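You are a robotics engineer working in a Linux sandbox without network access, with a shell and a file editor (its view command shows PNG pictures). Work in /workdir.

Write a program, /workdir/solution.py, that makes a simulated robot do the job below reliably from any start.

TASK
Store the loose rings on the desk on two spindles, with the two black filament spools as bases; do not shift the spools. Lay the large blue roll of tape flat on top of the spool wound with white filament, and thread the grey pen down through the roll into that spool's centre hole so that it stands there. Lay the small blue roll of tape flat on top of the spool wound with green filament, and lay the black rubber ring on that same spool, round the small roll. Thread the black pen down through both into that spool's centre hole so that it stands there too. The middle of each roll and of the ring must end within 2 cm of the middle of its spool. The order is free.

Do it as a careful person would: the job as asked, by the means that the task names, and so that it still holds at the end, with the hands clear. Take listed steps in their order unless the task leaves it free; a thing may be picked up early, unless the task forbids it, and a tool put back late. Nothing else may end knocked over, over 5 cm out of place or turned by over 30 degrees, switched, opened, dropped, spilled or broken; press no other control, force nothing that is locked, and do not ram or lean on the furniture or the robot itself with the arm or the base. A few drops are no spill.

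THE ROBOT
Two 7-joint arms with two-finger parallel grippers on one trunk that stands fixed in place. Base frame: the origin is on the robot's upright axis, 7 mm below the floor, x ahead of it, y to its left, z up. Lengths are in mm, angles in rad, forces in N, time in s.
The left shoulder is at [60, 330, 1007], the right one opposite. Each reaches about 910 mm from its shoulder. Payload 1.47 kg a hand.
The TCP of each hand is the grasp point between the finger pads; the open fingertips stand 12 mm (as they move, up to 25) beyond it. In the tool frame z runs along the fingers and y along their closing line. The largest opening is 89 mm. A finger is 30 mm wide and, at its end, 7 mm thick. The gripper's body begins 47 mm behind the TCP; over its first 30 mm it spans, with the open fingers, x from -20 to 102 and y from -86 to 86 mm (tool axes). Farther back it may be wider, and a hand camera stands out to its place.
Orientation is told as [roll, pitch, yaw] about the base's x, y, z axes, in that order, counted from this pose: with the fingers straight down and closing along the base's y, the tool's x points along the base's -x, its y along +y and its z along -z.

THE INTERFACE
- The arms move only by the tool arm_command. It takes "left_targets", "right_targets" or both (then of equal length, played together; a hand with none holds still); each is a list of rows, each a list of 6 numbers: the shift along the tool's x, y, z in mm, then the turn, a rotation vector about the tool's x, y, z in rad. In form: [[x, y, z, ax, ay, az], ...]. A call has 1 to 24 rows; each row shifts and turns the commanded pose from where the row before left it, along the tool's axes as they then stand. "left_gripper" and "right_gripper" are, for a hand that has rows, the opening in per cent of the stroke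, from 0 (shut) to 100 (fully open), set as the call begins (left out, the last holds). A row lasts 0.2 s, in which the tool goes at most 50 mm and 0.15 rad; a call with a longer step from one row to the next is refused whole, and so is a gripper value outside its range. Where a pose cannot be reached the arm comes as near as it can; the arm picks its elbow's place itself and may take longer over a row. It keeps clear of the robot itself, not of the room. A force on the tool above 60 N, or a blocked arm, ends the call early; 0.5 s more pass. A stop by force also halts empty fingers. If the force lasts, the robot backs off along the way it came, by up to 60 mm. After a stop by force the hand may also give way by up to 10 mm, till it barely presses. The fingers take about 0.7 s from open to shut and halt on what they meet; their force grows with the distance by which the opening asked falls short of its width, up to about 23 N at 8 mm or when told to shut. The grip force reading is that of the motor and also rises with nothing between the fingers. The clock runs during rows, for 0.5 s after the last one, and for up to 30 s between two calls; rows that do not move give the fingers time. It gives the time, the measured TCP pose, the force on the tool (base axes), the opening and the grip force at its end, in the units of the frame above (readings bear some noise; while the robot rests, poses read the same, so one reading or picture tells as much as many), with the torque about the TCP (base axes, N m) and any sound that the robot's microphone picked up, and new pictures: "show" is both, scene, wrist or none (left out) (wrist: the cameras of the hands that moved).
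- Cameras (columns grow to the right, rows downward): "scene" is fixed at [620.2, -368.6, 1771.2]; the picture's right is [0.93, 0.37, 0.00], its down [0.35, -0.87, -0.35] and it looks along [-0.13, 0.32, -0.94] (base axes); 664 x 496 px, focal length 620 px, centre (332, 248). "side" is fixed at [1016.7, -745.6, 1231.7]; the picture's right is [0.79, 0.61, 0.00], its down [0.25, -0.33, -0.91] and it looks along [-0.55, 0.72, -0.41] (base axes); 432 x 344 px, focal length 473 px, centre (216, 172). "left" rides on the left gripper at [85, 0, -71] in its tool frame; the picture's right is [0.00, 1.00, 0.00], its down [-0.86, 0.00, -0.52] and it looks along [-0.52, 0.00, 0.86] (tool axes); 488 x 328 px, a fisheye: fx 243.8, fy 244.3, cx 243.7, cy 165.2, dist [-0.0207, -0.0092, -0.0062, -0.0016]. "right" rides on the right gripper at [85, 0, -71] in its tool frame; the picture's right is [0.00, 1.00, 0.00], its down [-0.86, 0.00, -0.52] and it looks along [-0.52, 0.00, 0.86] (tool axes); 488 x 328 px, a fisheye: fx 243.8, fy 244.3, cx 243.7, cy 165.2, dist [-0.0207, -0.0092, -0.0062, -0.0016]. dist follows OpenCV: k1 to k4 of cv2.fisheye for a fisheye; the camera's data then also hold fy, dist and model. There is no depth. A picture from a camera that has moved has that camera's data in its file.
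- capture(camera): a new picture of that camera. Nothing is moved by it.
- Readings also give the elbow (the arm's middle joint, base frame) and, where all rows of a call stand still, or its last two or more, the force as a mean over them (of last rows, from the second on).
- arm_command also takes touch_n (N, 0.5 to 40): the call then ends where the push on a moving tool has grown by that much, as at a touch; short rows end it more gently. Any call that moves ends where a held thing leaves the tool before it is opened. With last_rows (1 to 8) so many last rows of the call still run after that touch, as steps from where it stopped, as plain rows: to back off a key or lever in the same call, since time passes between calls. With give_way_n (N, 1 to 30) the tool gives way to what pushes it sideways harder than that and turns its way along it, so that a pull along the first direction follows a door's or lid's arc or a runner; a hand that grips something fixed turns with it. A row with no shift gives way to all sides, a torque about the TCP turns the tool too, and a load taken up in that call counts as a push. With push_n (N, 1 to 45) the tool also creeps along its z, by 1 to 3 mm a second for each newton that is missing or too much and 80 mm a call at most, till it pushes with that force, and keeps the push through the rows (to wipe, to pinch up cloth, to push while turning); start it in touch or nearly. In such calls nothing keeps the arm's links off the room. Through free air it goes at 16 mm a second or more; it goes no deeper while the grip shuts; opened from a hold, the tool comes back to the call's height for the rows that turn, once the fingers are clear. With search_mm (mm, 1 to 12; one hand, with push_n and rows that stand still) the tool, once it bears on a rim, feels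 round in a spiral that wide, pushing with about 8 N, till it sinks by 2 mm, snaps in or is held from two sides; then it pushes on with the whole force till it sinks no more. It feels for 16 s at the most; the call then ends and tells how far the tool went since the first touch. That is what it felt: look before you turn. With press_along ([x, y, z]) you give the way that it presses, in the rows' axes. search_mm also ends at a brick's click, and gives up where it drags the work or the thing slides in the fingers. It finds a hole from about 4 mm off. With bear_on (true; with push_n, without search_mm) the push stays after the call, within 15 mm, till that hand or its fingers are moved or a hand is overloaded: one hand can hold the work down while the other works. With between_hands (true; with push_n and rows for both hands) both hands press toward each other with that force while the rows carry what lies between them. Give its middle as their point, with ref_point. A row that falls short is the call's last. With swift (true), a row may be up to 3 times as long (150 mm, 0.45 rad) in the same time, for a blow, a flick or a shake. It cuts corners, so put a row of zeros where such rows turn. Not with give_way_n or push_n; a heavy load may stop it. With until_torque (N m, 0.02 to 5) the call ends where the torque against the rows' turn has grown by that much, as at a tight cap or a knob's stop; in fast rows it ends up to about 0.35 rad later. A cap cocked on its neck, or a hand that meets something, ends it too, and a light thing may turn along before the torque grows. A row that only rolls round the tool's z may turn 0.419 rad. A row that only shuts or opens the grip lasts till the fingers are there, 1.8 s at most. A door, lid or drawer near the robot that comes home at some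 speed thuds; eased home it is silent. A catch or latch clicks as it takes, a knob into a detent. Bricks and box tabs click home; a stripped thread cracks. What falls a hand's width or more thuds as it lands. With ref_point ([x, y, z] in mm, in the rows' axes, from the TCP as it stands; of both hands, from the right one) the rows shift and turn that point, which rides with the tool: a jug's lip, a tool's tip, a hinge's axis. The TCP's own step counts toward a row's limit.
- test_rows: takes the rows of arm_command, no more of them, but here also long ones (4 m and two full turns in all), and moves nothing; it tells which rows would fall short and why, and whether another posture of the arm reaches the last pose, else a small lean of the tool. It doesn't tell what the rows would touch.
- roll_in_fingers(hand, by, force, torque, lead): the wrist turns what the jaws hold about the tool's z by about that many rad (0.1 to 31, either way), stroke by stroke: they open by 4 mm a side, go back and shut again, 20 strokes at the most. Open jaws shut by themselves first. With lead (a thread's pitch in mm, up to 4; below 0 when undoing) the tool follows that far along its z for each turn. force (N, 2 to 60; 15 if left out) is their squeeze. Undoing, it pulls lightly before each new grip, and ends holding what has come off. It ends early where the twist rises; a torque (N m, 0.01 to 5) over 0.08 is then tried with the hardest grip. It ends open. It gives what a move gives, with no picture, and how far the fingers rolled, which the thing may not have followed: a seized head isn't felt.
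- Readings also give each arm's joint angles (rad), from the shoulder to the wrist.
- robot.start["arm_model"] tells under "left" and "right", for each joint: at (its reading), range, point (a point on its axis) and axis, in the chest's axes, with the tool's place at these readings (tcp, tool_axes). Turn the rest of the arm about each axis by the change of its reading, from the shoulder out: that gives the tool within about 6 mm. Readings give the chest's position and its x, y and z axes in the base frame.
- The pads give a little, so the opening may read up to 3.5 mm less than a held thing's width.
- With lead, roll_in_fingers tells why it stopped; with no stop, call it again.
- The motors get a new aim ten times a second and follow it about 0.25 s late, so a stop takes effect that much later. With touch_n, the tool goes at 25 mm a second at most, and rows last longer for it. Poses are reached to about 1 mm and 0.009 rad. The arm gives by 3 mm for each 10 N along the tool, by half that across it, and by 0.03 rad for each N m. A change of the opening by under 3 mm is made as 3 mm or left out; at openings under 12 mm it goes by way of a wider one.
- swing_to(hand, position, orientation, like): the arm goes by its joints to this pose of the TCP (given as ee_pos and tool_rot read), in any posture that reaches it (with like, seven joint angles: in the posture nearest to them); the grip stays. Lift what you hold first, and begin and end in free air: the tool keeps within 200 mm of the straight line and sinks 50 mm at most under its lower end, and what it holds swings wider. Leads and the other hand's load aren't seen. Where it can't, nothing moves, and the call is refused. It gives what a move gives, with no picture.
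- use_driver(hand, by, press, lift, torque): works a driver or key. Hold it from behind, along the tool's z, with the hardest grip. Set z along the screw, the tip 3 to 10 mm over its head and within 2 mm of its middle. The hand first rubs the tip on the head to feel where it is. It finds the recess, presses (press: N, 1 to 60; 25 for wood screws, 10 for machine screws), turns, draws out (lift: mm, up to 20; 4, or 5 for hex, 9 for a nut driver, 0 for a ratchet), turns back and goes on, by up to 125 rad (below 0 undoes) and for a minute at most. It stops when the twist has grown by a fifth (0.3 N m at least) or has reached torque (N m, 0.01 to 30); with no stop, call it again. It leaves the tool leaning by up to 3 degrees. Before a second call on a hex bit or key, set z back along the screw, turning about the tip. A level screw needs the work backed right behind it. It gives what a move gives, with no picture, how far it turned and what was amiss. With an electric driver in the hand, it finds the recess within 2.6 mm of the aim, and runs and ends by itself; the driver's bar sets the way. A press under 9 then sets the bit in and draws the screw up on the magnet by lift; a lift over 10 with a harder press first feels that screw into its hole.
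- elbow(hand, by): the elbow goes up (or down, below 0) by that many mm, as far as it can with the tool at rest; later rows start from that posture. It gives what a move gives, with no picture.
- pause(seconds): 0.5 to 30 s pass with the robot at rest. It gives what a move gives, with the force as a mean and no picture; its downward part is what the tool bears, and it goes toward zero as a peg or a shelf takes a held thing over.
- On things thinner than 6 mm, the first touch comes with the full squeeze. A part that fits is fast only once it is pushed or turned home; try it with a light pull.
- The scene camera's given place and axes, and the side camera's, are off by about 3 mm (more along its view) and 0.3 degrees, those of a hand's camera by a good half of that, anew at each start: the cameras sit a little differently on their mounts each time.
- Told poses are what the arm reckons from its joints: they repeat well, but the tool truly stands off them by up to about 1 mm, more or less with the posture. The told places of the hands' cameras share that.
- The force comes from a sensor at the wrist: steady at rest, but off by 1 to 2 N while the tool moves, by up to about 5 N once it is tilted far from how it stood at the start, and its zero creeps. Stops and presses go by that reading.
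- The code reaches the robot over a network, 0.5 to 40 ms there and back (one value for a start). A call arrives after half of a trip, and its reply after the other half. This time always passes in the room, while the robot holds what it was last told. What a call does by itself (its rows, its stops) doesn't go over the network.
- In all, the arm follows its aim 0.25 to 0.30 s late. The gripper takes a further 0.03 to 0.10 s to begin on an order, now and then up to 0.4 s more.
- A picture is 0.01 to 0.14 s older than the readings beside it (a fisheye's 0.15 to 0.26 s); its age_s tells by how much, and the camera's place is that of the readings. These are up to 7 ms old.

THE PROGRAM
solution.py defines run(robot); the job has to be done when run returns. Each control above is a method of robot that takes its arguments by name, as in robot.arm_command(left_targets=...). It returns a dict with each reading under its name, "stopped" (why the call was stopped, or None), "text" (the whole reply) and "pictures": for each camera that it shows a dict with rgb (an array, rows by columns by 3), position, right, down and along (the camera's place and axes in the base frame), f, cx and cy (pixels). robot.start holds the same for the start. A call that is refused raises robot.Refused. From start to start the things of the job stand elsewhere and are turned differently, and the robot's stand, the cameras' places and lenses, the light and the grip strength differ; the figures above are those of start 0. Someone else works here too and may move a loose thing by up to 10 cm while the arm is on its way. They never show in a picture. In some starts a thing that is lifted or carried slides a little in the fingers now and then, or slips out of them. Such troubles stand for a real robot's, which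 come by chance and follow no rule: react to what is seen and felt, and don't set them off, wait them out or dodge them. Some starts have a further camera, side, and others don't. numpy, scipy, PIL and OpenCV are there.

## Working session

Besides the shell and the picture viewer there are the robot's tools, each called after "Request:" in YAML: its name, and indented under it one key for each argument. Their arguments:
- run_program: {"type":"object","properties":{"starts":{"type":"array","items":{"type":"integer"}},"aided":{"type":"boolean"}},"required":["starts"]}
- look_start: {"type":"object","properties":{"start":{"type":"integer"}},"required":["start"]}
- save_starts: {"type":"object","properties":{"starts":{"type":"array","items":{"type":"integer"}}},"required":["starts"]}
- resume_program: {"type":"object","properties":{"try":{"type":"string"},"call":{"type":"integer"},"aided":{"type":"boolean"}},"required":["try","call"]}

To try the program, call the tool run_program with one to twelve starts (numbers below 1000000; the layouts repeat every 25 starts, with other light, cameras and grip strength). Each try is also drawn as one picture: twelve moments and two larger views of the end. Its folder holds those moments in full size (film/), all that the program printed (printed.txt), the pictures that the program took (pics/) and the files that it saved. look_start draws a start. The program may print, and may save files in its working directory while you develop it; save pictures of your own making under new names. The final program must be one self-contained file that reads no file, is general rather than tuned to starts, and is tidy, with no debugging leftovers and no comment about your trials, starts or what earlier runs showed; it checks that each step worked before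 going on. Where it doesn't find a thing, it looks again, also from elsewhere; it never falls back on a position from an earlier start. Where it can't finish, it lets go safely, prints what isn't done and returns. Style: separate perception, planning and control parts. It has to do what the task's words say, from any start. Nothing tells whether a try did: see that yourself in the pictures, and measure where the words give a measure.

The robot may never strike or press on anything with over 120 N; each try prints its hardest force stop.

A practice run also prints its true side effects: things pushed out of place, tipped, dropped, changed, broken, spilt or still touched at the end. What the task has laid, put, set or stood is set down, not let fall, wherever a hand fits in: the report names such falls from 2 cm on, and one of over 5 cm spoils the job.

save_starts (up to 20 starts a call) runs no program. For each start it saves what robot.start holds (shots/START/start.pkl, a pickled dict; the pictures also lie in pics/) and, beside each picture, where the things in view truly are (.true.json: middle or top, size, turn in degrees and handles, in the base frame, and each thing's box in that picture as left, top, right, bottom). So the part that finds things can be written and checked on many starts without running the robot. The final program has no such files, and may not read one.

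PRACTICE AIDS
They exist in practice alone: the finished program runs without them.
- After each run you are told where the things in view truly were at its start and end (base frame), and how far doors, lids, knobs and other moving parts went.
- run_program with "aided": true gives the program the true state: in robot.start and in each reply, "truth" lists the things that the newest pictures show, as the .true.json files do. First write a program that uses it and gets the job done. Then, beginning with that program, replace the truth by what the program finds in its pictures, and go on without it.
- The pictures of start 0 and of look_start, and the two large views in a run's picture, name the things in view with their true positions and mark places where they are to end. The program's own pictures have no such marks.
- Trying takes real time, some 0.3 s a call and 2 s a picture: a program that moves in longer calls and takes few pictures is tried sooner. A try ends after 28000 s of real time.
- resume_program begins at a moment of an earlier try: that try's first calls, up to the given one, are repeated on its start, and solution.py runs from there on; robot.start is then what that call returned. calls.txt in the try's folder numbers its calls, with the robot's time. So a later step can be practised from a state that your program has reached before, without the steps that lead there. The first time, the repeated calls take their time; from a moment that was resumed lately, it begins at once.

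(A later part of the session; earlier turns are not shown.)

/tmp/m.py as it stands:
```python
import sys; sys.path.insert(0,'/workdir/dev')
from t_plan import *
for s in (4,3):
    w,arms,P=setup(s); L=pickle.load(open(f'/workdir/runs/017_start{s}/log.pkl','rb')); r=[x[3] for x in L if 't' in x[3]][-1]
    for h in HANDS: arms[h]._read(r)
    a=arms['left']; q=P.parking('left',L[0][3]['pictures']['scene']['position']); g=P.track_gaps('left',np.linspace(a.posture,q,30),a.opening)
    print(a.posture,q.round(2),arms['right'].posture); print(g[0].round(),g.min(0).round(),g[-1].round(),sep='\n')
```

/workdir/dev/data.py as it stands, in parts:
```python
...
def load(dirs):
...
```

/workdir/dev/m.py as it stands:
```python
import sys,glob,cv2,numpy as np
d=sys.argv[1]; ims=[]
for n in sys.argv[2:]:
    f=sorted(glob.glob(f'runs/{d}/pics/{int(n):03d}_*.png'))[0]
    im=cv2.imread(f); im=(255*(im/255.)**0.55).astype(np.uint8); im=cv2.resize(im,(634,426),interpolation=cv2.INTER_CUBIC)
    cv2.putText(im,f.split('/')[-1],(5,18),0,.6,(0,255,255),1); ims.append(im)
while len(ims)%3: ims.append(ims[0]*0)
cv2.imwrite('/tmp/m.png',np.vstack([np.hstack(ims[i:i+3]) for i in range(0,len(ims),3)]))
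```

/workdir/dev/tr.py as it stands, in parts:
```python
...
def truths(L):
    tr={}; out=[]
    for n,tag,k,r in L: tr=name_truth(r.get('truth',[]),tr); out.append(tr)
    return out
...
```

Request:
run_program:
  starts: [215,212,217,220,178,184]
  aided: true

```text
start 215: the program ran to its end; ended at 434 s after 282 calls; force stops 0; side effects: none; picture: runs/052_start215/film.png
truly, at the start (base frame, mm): masking tape middle [715.0, 155.0, 743.0], turned 32.0 degrees; filament spool middle [563.0, -44.0, 750.0], turned 126.0 degrees; pen middle [378.0, -30.0, 735.0], turned -37.0 degrees; insulating tape middle [524.0, 141.0, 740.0], turned 22.0 degrees; filament spool middle [676.0, -236.0, 750.0], turned -152.0 degrees; ball stand middle [829.0, -80.0, 740.0], turned 46.0 degrees; pen middle [464.0, -199.0, 735.0], turned -33.0 degrees
truly, at the end (base frame, mm): masking tape middle [563.0, -43.0, 783.0], turned 12.0 degrees; filament spool middle [563.0, -44.0, 750.0], turned 126.0 degrees; pen middle [562.0, -44.0, 800.0], turned -147.0 degrees; insulating tape middle [675.0, -235.0, 780.0], turned -19.0 degrees; filament spool middle [676.0, -236.0, 750.0], turned -152.0 degrees; ball stand middle [682.0, -233.0, 780.0], turned -92.0 degrees; pen middle [674.0, -237.0, 800.0], turned -170.0 degrees; flannel shirt middle [437.0, 626.0, 1430.0], turned -49.0 degrees
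truly, parts that move: keyboard one key slides from 0 (shut) to 3 (open) mm: -0 at the start, -0 to -0 on the way, -0 at the end; keyboard letter q key slides from 0 (shut) to 3 (open) mm: -0 at the start, -0 to -0 on the way, -0 at the end; keyboard esc key slides from 0 (shut) to 3 (open) mm: -0 at the start, -0 to -0 on the way, -0 at the end; keyboard letter a key slides from 0 (shut) to 3 (open) mm: -0 at the start, -0 to -0 on the way, -0 at the end; keyboard letter z key slides from 0 (shut) to 3 (open) mm: -0 at the start, -0 to -0 on the way, -0 at the end; keyboard two key slides from 0 (shut) to 3 (open) mm: -0 at the start, -0 to -0 on the way, -0 at the end; keyboard letter w key slides from 0 (shut) to 3 (open) mm: -0 at the start, -0 to -0 on the way, -0 at the end; keyboard letter s key slides from 0 (shut) to 3 (open) mm: -0 at the start, -0 to -0 on the way, -0 at the end

start 212: the simulator could not run this start; take another

start 217: the program ran to its end; ended at 489 s after 310 calls; force stops 0; side effects: none; picture: runs/052_start217/film.png
truly, at the start (base frame, mm): masking tape middle [413.0, 609.0, 757.0], turned 13.0 degrees; filament spool middle [535.0, 419.0, 765.0], turned -7.0 degrees; pen middle [454.0, 288.0, 749.0], turned -149.0 degrees; insulating tape middle [344.0, 376.0, 754.0], turned 106.0 degrees; filament spool middle [685.0, 175.0, 765.0], turned 158.0 degrees; ball stand middle [743.0, 569.0, 755.0], turned 12.0 degrees; pen middle [445.0, 170.0, 749.0], turned -161.0 degrees; rubber stress toy middle [596.0, 568.0, 771.0], turned -7.0 degrees
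truly, at the end (base frame, mm): masking tape middle [535.0, 418.0, 797.0], turned -11.0 degrees; filament spool middle [535.0, 419.0, 765.0], turned -7.0 degrees; pen middle [560.0, 424.0, 805.0], turned 10.0 degrees; insulating tape middle [685.0, 174.0, 794.0], turned 86.0 degrees; filament spool middle [685.0, 175.0, 765.0], turned 158.0 degrees; ball stand middle [679.0, 169.0, 795.0], turned -24.0 degrees; pen middle [684.0, 175.0, 815.0], turned 30.0 degrees; flannel shirt middle [-44.0, 741.0, 1444.0], turned -7.0 degrees
truly, parts that move: keyboard one key slides from 0 (shut) to 3 (open) mm: -0 at the start, -0 to -0 on the way, -0 at the end; keyboard letter q key slides from 0 (shut) to 3 (open) mm: -0 at the start, -0 to -0 on the way, -0 at the end; keyboard two key slides from 0 (shut) to 3 (open) mm: -0 at the start, -0 to -0 on the way, -0 at the end; keyboard esc key slides from 0 (shut) to 3 (open) mm: -0 at the start, -0 to -0 on the way, -0 at the end; keyboard letter a key slides from 0 (shut) to 3 (open) mm: -0 at the start, -0 to -0 on the way, -0 at the end; keyboard letter z key slides from 0 (shut) to 3 (open) mm: -0 at the start, -0 to -0 on the way, -0 at the end; keyboard letter s key slides from 0 (shut) to 3 (open) mm: -0 at the start, -0 to -0 on the way, -0 at the end; keyboard letter w key slides from 0 (shut) to 3 (open) mm: -0 at the start, -0 to -0 on the way, -0 at the end
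Setback: there is no way to straighten the grey pen.
Setback: there is no way to straighten the grey pen.
Setback: there is no way to straighten the grey pen.
Setback: there is no way to straighten the grey pen.

start 220: the program ran to its end; ended at 434 s after 290 calls; force stops 0; side effects: none; picture: runs/052_start220/film.png
truly, at the start (base frame, mm): masking tape middle [554.0, 207.0, 760.0], turned -145.0 degrees; filament spool middle [566.0, 3.0, 768.0], turned -47.0 degrees; pen middle [483.0, 123.0, 752.0], turned 117.0 degrees; insulating tape middle [450.0, -56.0, 757.0], turned 23.0 degrees; filament spool middle [622.0, -160.0, 768.0], turned 25.0 degrees; ball stand middle [794.0, -49.0, 758.0], turned -47.0 degrees; pen middle [547.0, -293.0, 752.0], turned -17.0 degrees; keyboard esc key middle [685.0, -336.0, 763.0], slid to -0.0 (shut 0.0, open 3.0); keyboard letter z key middle [708.0, -332.0, 763.0], slid to -0.0 (shut 0.0, open 3.0); keyboard letter a key middle [718.0, -314.0, 763.0], slid to -0.0 (shut 0.0, open 3.0); keyboard letter x key middle [721.0, -347.0, 763.0], slid to -0.0 (shut 0.0, open 3.0); keyboard letter q key middle [729.0, -297.0, 763.0], slid to -0.0 (shut 0.0, open 3.0); keyboard letter s key middle [731.0, -329.0, 763.0], slid to -0.0 (shut 0.0, open 3.0); keyboard one key middle [739.0, -278.0, 763.0], slid to -0.0 (shut 0.0, open 3.0); keyboard letter w key middle [742.0, -312.0, 763.0], slid to -0.0 (shut 0.0, open 3.0); keyboard letter c key middle [734.0, -362.0, 763.0], slid to -0.0 (shut 0.0, open 3.0)
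truly, at the end (base frame, mm): masking tape middle [565.0, 2.0, 800.0], turned -158.0 degrees; filament spool middle [565.0, 4.0, 768.0], turned -46.0 degrees; pen middle [565.0, 5.0, 818.0], turned 74.0 degrees; insulating tape middle [623.0, -160.0, 797.0], turned 3.0 degrees; filament spool middle [622.0, -159.0, 768.0], turned 25.0 degrees; ball stand middle [616.0, -164.0, 798.0], turned -88.0 degrees; pen middle [617.0, -161.0, 818.0], turned -174.0 degrees; flannel shirt middle [364.0, 634.0, 1447.0], turned -47.0 degrees
truly, parts that move: keyboard esc key slides from 0 (shut) to 3 (open) mm: -0 at the start, -0 to -0 on the way, -0 at the end; keyboard letter z key slides from 0 (shut) to 3 (open) mm: -0 at the start, -0 to -0 on the way, -0 at the end; keyboard letter a key slides from 0 (shut) to 3 (open) mm: -0 at the start, -0 to -0 on the way, -0 at the end; keyboard letter x key slides from 0 (shut) to 3 (open) mm: -0 at the start, -0 to -0 on the way, -0 at the end; keyboard letter q key slides from 0 (shut) to 3 (open) mm: -0 at the start, -0 to -0 on the way, -0 at the end; keyboard letter s key slides from 0 (shut) to 3 (open) mm: -0 at the start, -0 to -0 on the way, -0 at the end; keyboard one key slides from 0 (shut) to 3 (open) mm: -0 at the start, -0 to -0 on the way, -0 at the end; keyboard letter w key slides from 0 (shut) to 3 (open) mm: -0 at the start, -0 to -0 on the way, -0 at the end

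start 178: the program ran to its end; ended at 489 s after 327 calls; force stops 0; side effects: none; picture: runs/052_start178/film.png
truly, at the start (base frame, mm): masking tape middle [614.0, 327.0, 750.0], turned 141.0 degrees; filament spool middle [586.0, 24.0, 757.0], turned -41.0 degrees; pen middle [375.0, -11.0, 742.0], turned -122.0 degrees; insulating tape middle [499.0, 177.0, 747.0], turned 15.0 degrees; filament spool middle [588.0, -201.0, 757.0], turned 45.0 degrees; ball stand middle [806.0, 18.0, 747.0], turned -41.0 degrees; pen middle [368.0, 56.0, 742.0], turned 42.0 degrees; rubber stress toy middle [743.0, 152.0, 763.0], turned -41.0 degrees; keyboard esc key middle [724.0, -279.0, 752.0], slid to -0.0 (shut 0.0, open 3.0); keyboard letter z key middle [748.0, -273.0, 752.0], slid to -0.0 (shut 0.0, open 3.0); keyboard letter a key middle [755.0, -253.0, 752.0], slid to -0.0 (shut 0.0, open 3.0); keyboard letter q key middle [765.0, -235.0, 752.0], slid to -0.0 (shut 0.0, open 3.0); keyboard one key middle [773.0, -216.0, 752.0], slid to -0.0 (shut 0.0, open 3.0); keyboard letter x key middle [762.0, -286.0, 752.0], slid to -0.0 (shut 0.0, open 3.0); keyboard letter s key middle [769.0, -267.0, 752.0], slid to -0.0 (shut 0.0, open 3.0); keyboard letter w key middle [779.0, -249.0, 752.0], slid to -0.0 (shut 0.0, open 3.0)
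truly, at the end (base frame, mm): masking tape middle [583.0, 22.0, 790.0], turned 111.0 degrees; filament spool middle [585.0, 24.0, 757.0], turned -41.0 degrees; pen middle [585.0, 22.0, 807.0], turned -27.0 degrees; insulating tape middle [587.0, -200.0, 787.0], turned -20.0 degrees; filament spool middle [588.0, -201.0, 757.0], turned 45.0 degrees; ball stand middle [583.0, -208.0, 787.0], turned -11.0 degrees; pen middle [587.0, -205.0, 807.0], turned -60.0 degrees; flannel shirt middle [312.0, 656.0, 1437.0], turned -41.0 degrees
truly, parts that move: keyboard esc key slides from 0 (shut) to 3 (open) mm: -0 at the start, -0 to -0 on the way, -0 at the end; keyboard letter z key slides from 0 (shut) to 3 (open) mm: -0 at the start, -0 to -0 on the way, -0 at the end; keyboard letter a key slides from 0 (shut) to 3 (open) mm: -0 at the start, -0 to -0 on the way, -0 at the end; keyboard letter q key slides from 0 (shut) to 3 (open) mm: -0 at the start, -0 to -0 on the way, -0 at the end; keyboard one key slides from 0 (shut) to 3 (open) mm: -0 at the start, -0 to -0 on the way, -0 at the end; keyboard letter x key slides from 0 (shut) to 3 (open) mm: -0 at the start, -0 to -0 on the way, -0 at the end; keyboard letter s key slides from 0 (shut) to 3 (open) mm: -0 at the start, -0 to -0 on the way, -0 at the end; keyboard letter w key slides from 0 (shut) to 3 (open) mm: -0 at the start, -0 to -0 on the way, -0 at the end
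Setback: the grey pen is not seen where it was set down.

start 184: the program ran to its end; ended at 406 s after 266 calls; force stops 0; side effects: none; picture: runs/052_start184/film.png
truly, at the start (base frame, mm): masking tape middle [613.0, 158.0, 754.0], turned 165.0 degrees; filament spool middle [602.0, -47.0, 761.0], turned -43.0 degrees; pen middle [375.0, -57.0, 746.0], turned 32.0 degrees; insulating tape middle [504.0, 59.0, 751.0], turned -109.0 degrees; filament spool middle [686.0, -182.0, 761.0], turned -108.0 degrees; ball stand middle [821.0, -62.0, 751.0], turned -43.0 degrees; pen middle [460.0, -124.0, 746.0], turned 84.0 degrees; rubber stress toy middle [765.0, 74.0, 767.0], turned -43.0 degrees
truly, at the end (base frame, mm): masking tape middle [601.0, -45.0, 794.0], turned 154.0 degrees; filament spool middle [602.0, -47.0, 761.0], turned -43.0 degrees; pen middle [600.0, -46.0, 811.0], turned -66.0 degrees; insulating tape middle [685.0, -182.0, 791.0], turned -134.0 degrees; filament spool middle [686.0, -182.0, 761.0], turned -108.0 degrees; ball stand middle [693.0, -179.0, 791.0], turned -162.0 degrees; pen middle [686.0, -181.0, 811.0], turned -140.0 degrees; flannel shirt middle [356.0, 596.0, 1441.0], turned -44.0 degrees
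truly, parts that move: keyboard one key slides from 0 (shut) to 3 (open) mm: -0 at the start, -0 to -0 on the way, -0 at the end; keyboard letter q key slides from 0 (shut) to 3 (open) mm: -0 at the start, -0 to -0 on the way, -0 at the end; keyboard letter a key slides from 0 (shut) to 3 (open) mm: -0 at the start, -0 to -0 on the way, -0 at the end; keyboard esc key slides from 0 (shut) to 3 (open) mm: -0 at the start, -0 to -0 on the way, -0 at the end; keyboard two key slides from 0 (shut) to 3 (open) mm: -0 at the start, -0 to -0 on the way, -0 at the end; keyboard letter z key slides from 0 (shut) to 3 (open) mm: -0 at the start, -0 to -0 on the way, -0 at the end; keyboard letter w key slides from 0 (shut) to 3 (open) mm: -0 at the start, -0 to -0 on the way, -0 at the end; keyboard letter s key slides from 0 (shut) to 3 (open) mm: -0 at the start, -0 to -0 on the way, -0 at the end
Setback: the grey pen is not seen where it was set down.
```

```bash
cd /workdir; for d in 052_start212 031_start137 030_start101 028_start60; do echo "== $d"; ls -la runs/$d | tail -n +4; ls runs/$d/pics 2>/dev/null | sort -n | tail -2; tail -n 6 runs/$d/trace.txt 2>/dev/null | cut -c1-200; tail -n 2 runs/$d/calls.txt 2>/dev/null; cat runs/$d/printed.txt 2>/dev/null | tail -5; done; for s in 215 217 220 178 184; do echo "== $s"; grep "store \|measure_lean" runs/052_start$s/trace.txt | grep -i pen | cut -c1-70 | grep store | tr '\n' ';'; done
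```

```text
== 052_start212
drwxr-xr-x   2 agent agent 20480 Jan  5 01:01 .link
drwxr-xr-x   2 agent agent  4096 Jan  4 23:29 pics
-rw-r--r--   1 agent agent    99 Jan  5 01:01 printed.txt
-rw-r--r--   1 agent agent 99684 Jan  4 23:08 solution.py
-rw-r--r--   1 agent agent 17566 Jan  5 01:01 trace.txt
304_right.json
304_right.png
266  put_down [small roll[632.0, -81.1, 747.4]] -> None 0.4s
266 store [black pen] -> None 574.7s
266   relay [rubber ring[655.9, -226.4, 787.5] rubber ring[663.1, -229.6, 787.5]] -> None 5479.3s
266  next_move [small roll] -> SETBACK there is no way to take the small roll 5479.3s
266 store [small roll] -> SETBACK there is no way to take the small roll 5479.3s
266 let_go [] -> None 0.0s
Setback: the black pen is no longer where it was.
Setback: there is no way to take the small roll.
== 031_start137
drwxr-xr-x   2 agent agent 12288 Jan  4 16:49 .link
drwxr-xr-x   2 agent agent  4096 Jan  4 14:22 pics
-rw-r--r--   1 agent agent    98 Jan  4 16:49 printed.txt
-rw-r--r--   1 agent agent 96354 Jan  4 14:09 solution.py
-rw-r--r--   1 agent agent 15792 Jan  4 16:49 trace.txt
259_left.json
259_left.png
224   relay [black pen[687.4, -227.2, 806.2]ax[0.26, 0.04, 0.96] black pen[663.7, -229.8, 807.8]] -> None 0.2s
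224   relay [small roll[662.9, -229.4, 787.3] small roll[663.7, -229.8, 787.3]] -> None 180.2s
224   relay [rubber ring[656.4, -233.3, 787.4] rubber ring[663.7, -229.8, 787.4]] -> None 8586.7s
224  next_move [black pen] -> SETBACK there is no way to take the black pen 8767.2s
224 store [black pen] -> SETBACK there is no way to take the black pen 8767.5s
224 let_go [] -> None 0.0s
Setback: the black pen is no longer where it was.
Setback: there is no way to take the black pen.
== 030_start101
drwxr-xr-x   2 agent agent 20480 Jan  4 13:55 .link
drwxr-xr-x   2 agent agent  4096 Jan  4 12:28 pics
-rw-r--r--   1 agent agent   141 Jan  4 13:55 printed.txt
-rw-r--r--   1 agent agent 95349 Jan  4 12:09 solution.py
-rw-r--r--   1 agent agent 38487 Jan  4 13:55 trace.txt
362_left.json
362_left.png
323   relay [black pen[677.9, 419.4, 810.6]ax[0.26, 0.24, 0.93] black pen[650.4, 393.8, 814.1]] -> None 234.2s
323   relay [small roll[648.8, 393.4, 793.6] small roll[650.4, 393.8, 793.6]] -> None 128.0s
323   relay [rubber ring[649.6, 401.7, 793.7] rubber ring[650.4, 393.8, 793.7]] -> None 4770.6s
323  next_move [black pen] -> SETBACK there is no way to take the black pen 5220.5s
323 store [black pen] -> SETBACK there is no way to take the black pen 5222.7s
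323 let_go [] -> None 0.0s
Setback: the grey pen slipped.
Setback: the grey pen slipped.
Setback: the grey pen slipped.
Setback: there is no way to take the black pen.
== 028_start60
drwxr-xr-x   2 agent agent 32768 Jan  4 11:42 .link
drwxr-xr-x   2 agent agent 12288 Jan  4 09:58 pics
-rw-r--r--   1 agent agent   522 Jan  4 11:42 printed.txt
-rw-r--r--   1 agent agent 94106 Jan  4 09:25 solution.py
-rw-r--r--   1 agent agent 62211 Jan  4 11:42 trace.txt
556_right.json
556_right.png
509   relay [black pen[736.3, -135.8, 836.7]ax[-0.23, -0.3, 0.93] black pen[716.6, -100.5, 816.9]] -> None 0.3s
509   relay [small roll[715.0, -102.3, 796.4] small roll[716.6, -100.5, 796.4]] -> None 151.5s
509   relay [rubber ring[715.9, -100.9, 796.5] rubber ring[716.6, -100.5, 796.5]] -> None 6101.9s
509  next_move [black pen] -> SETBACK there is no way to take the black pen 6253.8s
509 store [black pen] -> SETBACK there is no way to take the black pen 6253.8s
509 let_go [] -> None 0.0s
Setback: DROP black pen on green spool.
Setback: there is no way to carry the black pen.
Setback: there is no way to carry the black pen.
Setback: there is no way to take the black pen.
Setback: there is no way to take the black pen.
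== 215
131 store [black pen] -> None 2.2s;164 store [grey pen] -> None 2.3s;228 store [black pen] -> None 2.9s;260 store [grey pen] -> None 1.7s;== 217
141 store [black pen] -> None 5.1s;178 store [grey pen] -> None 2.6s;229 store [black pen] -> None 1.6s;229 store [grey pen] -> SETBACK there is no way to straighten the grey;249 store [grey pen] -> SETBACK there is no way to straighten the grey;269 store [grey pen] -> SETBACK there is no way to straighten the grey;289 store [grey pen] -> SETBACK there is no way to straighten the grey;== 220
129 store [black pen] -> None 2.3s;174 store [grey pen] -> None 5.1s;237 store [black pen] -> None 3.4s;269 store [grey pen] -> None 1.8s;== 178
128 store [black pen] -> None 2.1s;160 store [grey pen] -> None 2.1s;223 store [black pen] -> None 2.9s;255 store [grey pen] -> SETBACK the grey pen is not seen where it was ;306 store [grey pen] -> None 1.8s;== 184
131 store [black pen] -> None 2.4s;164 store [grey pen] -> SETBACK the grey pen is not seen where it was ;213 store [black pen] -> None 1.9s;244 store [grey pen] -> None 1.7s;
```

```bash
cd /workdir && awk '$1>=164' runs/052_start212/trace.txt | cut -c1-260 | head -70; echo; echo ======; awk '$1>=165' runs/031_start137/trace.txt | grep -i "black\|SETBACK" | cut -c1-220 | head -30
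```

```text
164   confirm_stack [white spool] -> <white spool[653.9, 58.7, 757.9] v0.93 e0.97 c0.97> 0.2s
168   lower [] -> True 0.0s
174   finds_hanging [[] grey pen] -> False 0.0s
174    spindle_length [white spool[653.8, 59.3, 757.9]] -> 62.45 0.1s
174   confirm [grey pen] -> True 0.1s
174  put_down [grey pen[653.8, 59.3, 807.8]] -> None 0.7s
174 store [grey pen] -> None 2.6s
174 let_go [] -> None 0.0s
185  finds_hanging [[] large roll] -> False 0.0s
185  finds_hanging [[] grey pen] -> False 0.0s
185  confirm_stack [white spool] -> <white spool[653.1, 59.5, 757.9] v2.44 e0.94 c0.93> 0.1s
185   _accept [<large roll[653.4, 62.2, 790.4] v1.37 e1.00 c1.00> 0.45] -> True 0.0s
185  confirm [large roll] -> True 0.1s
185   _spindle_sightings [[] grey pen] -> [<grey pen[652.8, 32.3, 797.8]ax[-0.02, -0.58, 0.81] v2.51 e0.82 c1.00> <grey pen[652.9, 32.0, 798.2]ax[0.03, -0.61, 0.8] v2.50 e0.87 c1.00> <grey pen[652.9, 32.0, 798.1]ax[0.04, -0.61, 0.79] v2.49 e0.87 c1.00>] 2.5s
185   _accept [<grey pen[652.9, 32.0, 798.1]ax[0.04, -0.61, 0.79] v2.49 e0.87 c1.00>] -> True 0.0s
185  measure_lean [[] grey pen] -> True 2.5s
195  finds_hanging [[] small roll] -> False 0.0s
195  finds_hanging [[] rubber ring] -> False 1.6s
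195  finds_hanging [[] black pen] -> False 0.0s
195  confirm_stack [green spool] -> <green spool[661.1, -229.0, 757.9] v2.83 e0.75 c0.96> 0.2s
195   _accept [<small roll[664.1, -228.9, 787.4] v1.38 e0.94 c0.98> 0.45] -> True 0.0s
195  confirm [small roll] -> True 0.1s
195   _accept [<rubber ring[656.5, -223.5, 787.5] v1.12 e0.60 c1.00> 0.45] -> True 0.0s
195  confirm [rubber ring] -> True 0.0s
195   _spindle_sightings [[] black pen] -> [<black pen[680.3, -236.1, 803.2]ax[0.37, -0.15, 0.91] v2.02 e0.55 c0.99> <black pen[679.7, -237.2, 803.1]ax[0.38, -0.13, 0.91] v2.01 e0.57 c1.00> <black pen[679.6, -237.2, 803.1]ax[0.39, -0.13, 0.91] v2.01 e0.57 c1.0
195   _accept [<black pen[679.7, -237.2, 803.1]ax[0.38, -0.13, 0.91] v2.01 e0.57 c1.00>] -> True 0.0s
195  measure_lean [[] black pen] -> True 2.2s
195 survey [] -> None 8.3s
195  next_move [black pen] -> [G(right cost1.0 lean-21 o28 [683.0, -238.0, 855.0]) black pen[663.1, -229.6, 807.9]] 0.2s
199    _accept [<black pen[686.8, -238.8, 803.1]ax[0.38, -0.15, 0.91] v0.79 e0.40 c0.99>] -> False 0.0s
199   locate [black pen] -> False 0.0s
199  pick_up [G(right cost1.0 lean-21 o28 [683.0, -238.0, 855.0]) black pen[663.1, -229.6, 807.9]] -> SETBACK the black pen is no longer where it was 0.2s
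199 store [black pen] -> SETBACK the black pen is no longer where it was 0.4s
199 let_go [] -> None 0.0s
210  finds_hanging [[] large roll] -> False 0.0s
210  finds_hanging [[] grey pen] -> False 0.0s
210  confirm_stack [white spool] -> <white spool[653.2, 58.4, 757.9] v2.42 e0.96 c0.97> 0.1s
210   _accept [<large roll[653.0, 61.6, 790.4] v1.36 e1.00 c1.00> 0.45] -> True 0.0s
210  confirm [large roll] -> True 0.1s
210   _spindle_sightings [[] grey pen] -> [<grey pen[644.7, 49.3, 804.1]ax[-0.23, -0.13, 0.96] v2.58 e0.55 c1.00> <grey pen[646.8, 44.3, 803.7]ax[-0.16, -0.31, 0.94] v2.57 e0.54 c1.00> <grey pen[653.1, 31.7, 798.1]ax[-0.03, -0.58, 0.81] v2.52 e0.88 c1.00> <gre
210   _accept [<grey pen[653.8, 31.6, 797.6]ax[0.01, -0.6, 0.8] v2.48 e0.90 c1.00>] -> True 0.0s
210  measure_lean [[] grey pen] -> True 2.1s
220  finds_hanging [[] small roll] -> False 0.0s
220  finds_hanging [[] rubber ring] -> False 1.6s
220  finds_hanging [[] black pen] -> False 0.0s
220  confirm_stack [green spool] -> <green spool[662.3, -231.7, 757.9] v2.80 e0.79 c0.96> 0.2s
220   _accept [<small roll[662.5, -230.7, 787.4] v1.38 e0.97 c1.00> 0.45] -> True 0.0s
220  confirm [small roll] -> True 0.1s
220   _accept [<rubber ring[655.9, -226.4, 787.5] v1.11 e0.65 c1.00> 0.45] -> True 0.0s
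220  confirm [rubber ring] -> True 0.1s
220   _spindle_sightings [[] black pen] -> [<black pen[678.0, -236.9, 801.8]ax[0.38, -0.18, 0.91] v2.04 e0.51 c0.99> <black pen[679.2, -236.7, 803.1]ax[0.4, -0.13, 0.9] v2.02 e0.54 c0.99> <black pen[678.9, -237.4, 802.9]ax[0.41, -0.12, 0.9] v2.01 e0.55 c1.00> 
220   _accept [<black pen[678.9, -237.4, 802.9]ax[0.41, -0.12, 0.9] v2.01 e0.55 c1.00>] -> True 0.0s
220  measure_lean [[] black pen] -> True 2.3s
220 survey [] -> None 7.8s
220  next_move [black pen] -> [G(left cost3.5 lean-43 o28 [682.0, -238.0, 854.0]) black pen[663.1, -229.6, 807.9]] 0.2s
225    _accept [<black pen[686.3, -237.6, 802.9]ax[0.4, -0.13, 0.9] v0.70 e0.64 c0.98>] -> True 0.0s
225   locate [black pen] -> True 0.0s
225   confirm_neighbours [black pen] -> None 0.0s
225   adjusted [G(left cost3.5 lean-43 o28 [682.0, -238.0, 854.0]) black pen[663.1, -229.6, 807.9]] -> G(left cost3.5 lean-43 o28 [689.0, -239.0, 854.0]) 0.0s
228    _accept [<black pen[691.9, -238.7, 802.9]ax[0.4, -0.14, 0.9] v0.64 e0.79 c0.99> 0.60] -> True 0.0s
228   confirm [black pen] -> True 0.1s
230   descend [G(left cost3.5 lean-43 o28 [689.0, -239.0, 854.0])] -> True 0.0s
232    _accept [<black pen[694.1, -240.0, 802.9]ax[0.41, -0.12, 0.9] v0.64 e0.75 c1.00> 0.60] -> True 0.0s
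232   confirm [black pen] -> True 0.0s
233  pick_up [G(left cost3.5 lean-43 o28 [682.0, -238.0, 854.0]) black pen[663.1, -229.6, 807.9]] -> False 0.7s
233  next_move [black pen] -> [G(left cost3.7 lean-43 o28 [693.0, -240.0, 843.0]) black pen[663.1, -229.6, 807.9]] 0.2s
237    _accept [<black pen[700.4, -242.2, 802.9]ax[0.4, -0.13, 0.9] v0.60 e0.73 c0.94>] -> True 0.0s
237   locate [black pen] -> True 0.1s
237   confirm_neighbours [black pen] -> None 0.0s
237   adjusted [G(left cost3.7 lean-43 o28 [693.0, -240.0, 843.0]) black pen[663.1, -229.6, 807.9]] -> None 0.0s

======
188  confirm [black pen] -> True 0.1s
194   _spindle_sightings [[] black pen] -> [<black pen[677.4, -226.4, 804.8]ax[0.26, -0.02, 0.96] v2.17 e0.49 c0.97> <black pen[677.4, -227.6, 804.3]ax[0.28, 0.01, 0.96] v2.15 e0.47 c0.97> <black pen[678.1, -228.2, 804.6
194   _accept [<black pen[677.4, -226.4, 804.8]ax[0.26, -0.02, 0.96] v2.17 e0.49 c0.97>] -> True 0.0s
194  measure_lean [[] black pen] -> True 2.0s
194  next_move [black pen] -> [G(right cost2.7 lean-23 o28 [674.0, -226.0, 857.0]) black pen[663.7, -229.8, 807.8]] 0.2s
198    _accept [<black pen[680.8, -227.3, 804.8]ax[0.26, 0.01, 0.96] v0.83 e0.43 c0.97>] -> False 0.0s
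198   locate [black pen] -> False 0.8s
198  pick_up [G(right cost2.7 lean-23 o28 [674.0, -226.0, 857.0]) black pen[663.7, -229.8, 807.8]] -> SETBACK the black pen is no longer where it was 0.9s
198 store [black pen] -> SETBACK the black pen is no longer where it was 1.1s
213   _accept [<black pen[682.1, -227.2, 804.8]ax[0.26, 0.01, 0.96] v0.80 e0.45 c0.98>] -> False 0.0s
213  confirm [black pen] -> False 0.0s
216   _accept [<black pen[676.8, -224.8, 804.8]ax[0.26, -0.05, 0.96] v0.74 e0.66 c0.96>] -> True 0.0s
216  confirm [black pen] -> True 0.0s
219   _spindle_sightings [[] black pen] -> [<black pen[677.4, -227.2, 806.3]ax[0.27, 0.02, 0.96] v2.24 e0.53 c0.98> <black pen[677.5, -228.0, 806.2]ax[0.27, 0.04, 0.96] v2.21 e0.54 c0.97> <black pen[677.5, -228.2, 806.2]
219   _accept [<black pen[677.5, -228.0, 806.2]ax[0.27, 0.04, 0.96] v2.21 e0.54 c0.97>] -> True 0.0s
219  measure_lean [[] black pen] -> True 1.8s
219  next_move [black pen] -> [G(left cost6.7 lean-52 o28 [662.0, -230.0, 841.0]) black pen[663.7, -229.8, 807.8]] 0.2s
224    _accept [<black pen[687.4, -227.2, 806.2]ax[0.26, 0.04, 0.96] v0.65 e0.80 c1.00>] -> True 0.0s
224   locate [black pen] -> True 0.0s
224   confirm_neighbours [black pen] -> None 0.0s
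224   adjusted [G(left cost6.7 lean-52 o28 [662.0, -230.0, 841.0]) black pen[663.7, -229.8, 807.8]] -> None 0.0s
224  pick_up [G(left cost6.7 lean-52 o28 [662.0, -230.0, 841.0]) black pen[663.7, -229.8, 807.8]] -> False 0.1s
224   relay [black pen[687.4, -227.2, 806.2]ax[0.26, 0.04, 0.96] black pen[663.7, -229.8, 807.8]] -> None 0.2s
224  next_move [black pen] -> SETBACK there is no way to take the black pen 8767.2s
224 store [black pen] -> SETBACK there is no way to take the black pen 8767.5s
```

```bash
cd /workdir && cat dev/tr.py | head -20; python - <<'E'
import sys,pickle; sys.path.insert(0,'/workdir/dev')
from tr import *
L=pickle.load(open('runs/052_start215/log.pkl','rb')); T=truths(L); print(T[200]['black pen'])
E
echo; cat runs/0[2-5]*/trace.txt | grep " next_move " | grep -v SETBACK | awk '{print $NF}' | tr -d s | sort -n | awk '{a[NR]=$1} END{print NR, a[int(NR/2)], a[int(NR*.9)], a[int(NR*.99)]; for(i=NR-9;i<=NR;i++) printf "%s ", a[i]; print ""}'; grep -H " relay " runs/0[2-5]*/trace.txt | awk '{print $1,$3,$4,($0 ~ /-> None/ ? "None":"ok"),$NF}' | sed 's/\[[0-9].*,//' | sort | uniq -c | sort -k6 -n | tail -32; grep "0[0-9]* start.*pen middle" /dev/null; python dev/m.py 052_start212 $(ls runs/052_start212/pics | grep png | sort -n | awk -F_ '$1>=216 && $1<=275{print $1+0}' | sed -n '1,4p;12,16p')
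```

```text
# compact trace with errors against the truth: tr.py dir [from [to]]
import sys,re,pickle; sys.path.insert(0,'/workdir/dev')
from data import *
def truths(L):
    tr={}; out=[]
    for n,tag,k,r in L: tr=name_truth(r.get('truth',[]),tr); out.append(tr)
    return out
if __name__=='__main__':
    d=sys.argv[1]; a,b=(list(map(int,sys.argv[2:]))+[9999])[:2] if len(sys.argv)>2 else (0,9999)
    T=truths(pickle.load(open(d+'/log.pkl','rb')))
    for l in open(d+'/trace.txt'):
        i=int(l.split()[0])
        if not a<=i<=b: continue
        l=re.sub(r' [01]\.\ds$','',l.rstrip())
        m=re.search(r'-> <([a-z ]+)(\[.*?\])(ax\[.*?\])? (.*)>',l)
        if m and ' refit ' in l:
            c=np.array(eval(m[2])); cand=[np.array(t['centre']) for n,t in T[i].items() if KIND[n]==KIND[m[1]]]
            e=min((c-x for x in cand),key=np.linalg.norm) if cand else c
            print(i,'   ',m[1],*e.round().astype(int),(m[3] or '').replace(' ',''),m[4])
        elif not(re.search(r' (_accept|confirm\w*|locate|held|let_go|identify_spools) ',l) and 'False' not in l and 'SETBACK' not in l): print(re.sub(r'\.\d(?=[,\]])','',l).replace(', ',','))
{'name': 'pen', 'centre': [690.0, -230.0, 797.0], 'size': [140.0, 10.0, 9.0], 'yaw': -158.0, 'tilt': 79, 'foot_top_z': [729.0, 864.0]}

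503 0.4 0.7 2.5
2.0 2.3 2.4 2.5 2.5 2.9 3.1 467.9 470.3 570.2 
      1 runs/031_start137/trace.txt:224 [black pen None 0.2s
      1 runs/028_start60/trace.txt:509 [black pen None 0.3s
      1 runs/024_start55/trace.txt:135 [black pen ok 0.5s
      1 runs/024_start51/trace.txt:290 [grey pen ok 0.7s
      1 runs/024_start55/trace.txt:234 [grey pen ok 0.7s
      1 runs/024_start55/trace.txt:273 [grey pen ok 0.8s
      1 runs/027_start51/trace.txt:208 [black pen ok 1.1s
      1 runs/032_start151/trace.txt:95 [black pen ok 1.1s
      1 runs/029_start76/trace.txt:95 [black pen ok 1.2s
      1 runs/024_start51/trace.txt:218 [black pen ok 1.6s
      1 runs/024_start53/trace.txt:177 [black pen ok 1.8s
      1 runs/031_start130/trace.txt:249 [small roll ok 2.2s
      1 runs/029_start76/trace.txt:171 [black pen ok 2.5s
      1 runs/031_start130/trace.txt:245 [small roll ok 3.1s
      1 runs/052_start212/trace.txt:237 [small roll ok 3.9s
      1 runs/028_start60/trace.txt:491 [black pen None 39.6s
      1 runs/030_start101/trace.txt:323 [small roll None 128.0s
      1 runs/027_start56/trace.txt:468 [small roll None 138.9s
      1 runs/028_start60/trace.txt:509 [small roll None 151.5s
      1 runs/031_start137/trace.txt:224 [small roll None 180.2s
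      1 runs/027_start56/trace.txt:468 [rubber ring None 191.3s
      1 runs/030_start101/trace.txt:323 [black pen None 234.2s
      1 runs/027_start56/trace.txt:468 [grey pen None 302.3s
      1 runs/031_start130/trace.txt:245 [black pen None 372.9s
      1 runs/031_start130/trace.txt:249 [black pen None 380.5s
      1 runs/031_start130/trace.txt:217 [black pen None 417.7s
      1 runs/052_start212/trace.txt:237 [black pen None 476.0s
      1 runs/030_start101/trace.txt:323 [rubber ring None 4770.6s
      1 runs/052_start212/trace.txt:266 [rubber ring None 5479.3s
      1 runs/028_start60/trace.txt:509 [rubber ring None 6101.9s
      1 runs/031_start137/trace.txt:224 [rubber ring None 8586.7s
```

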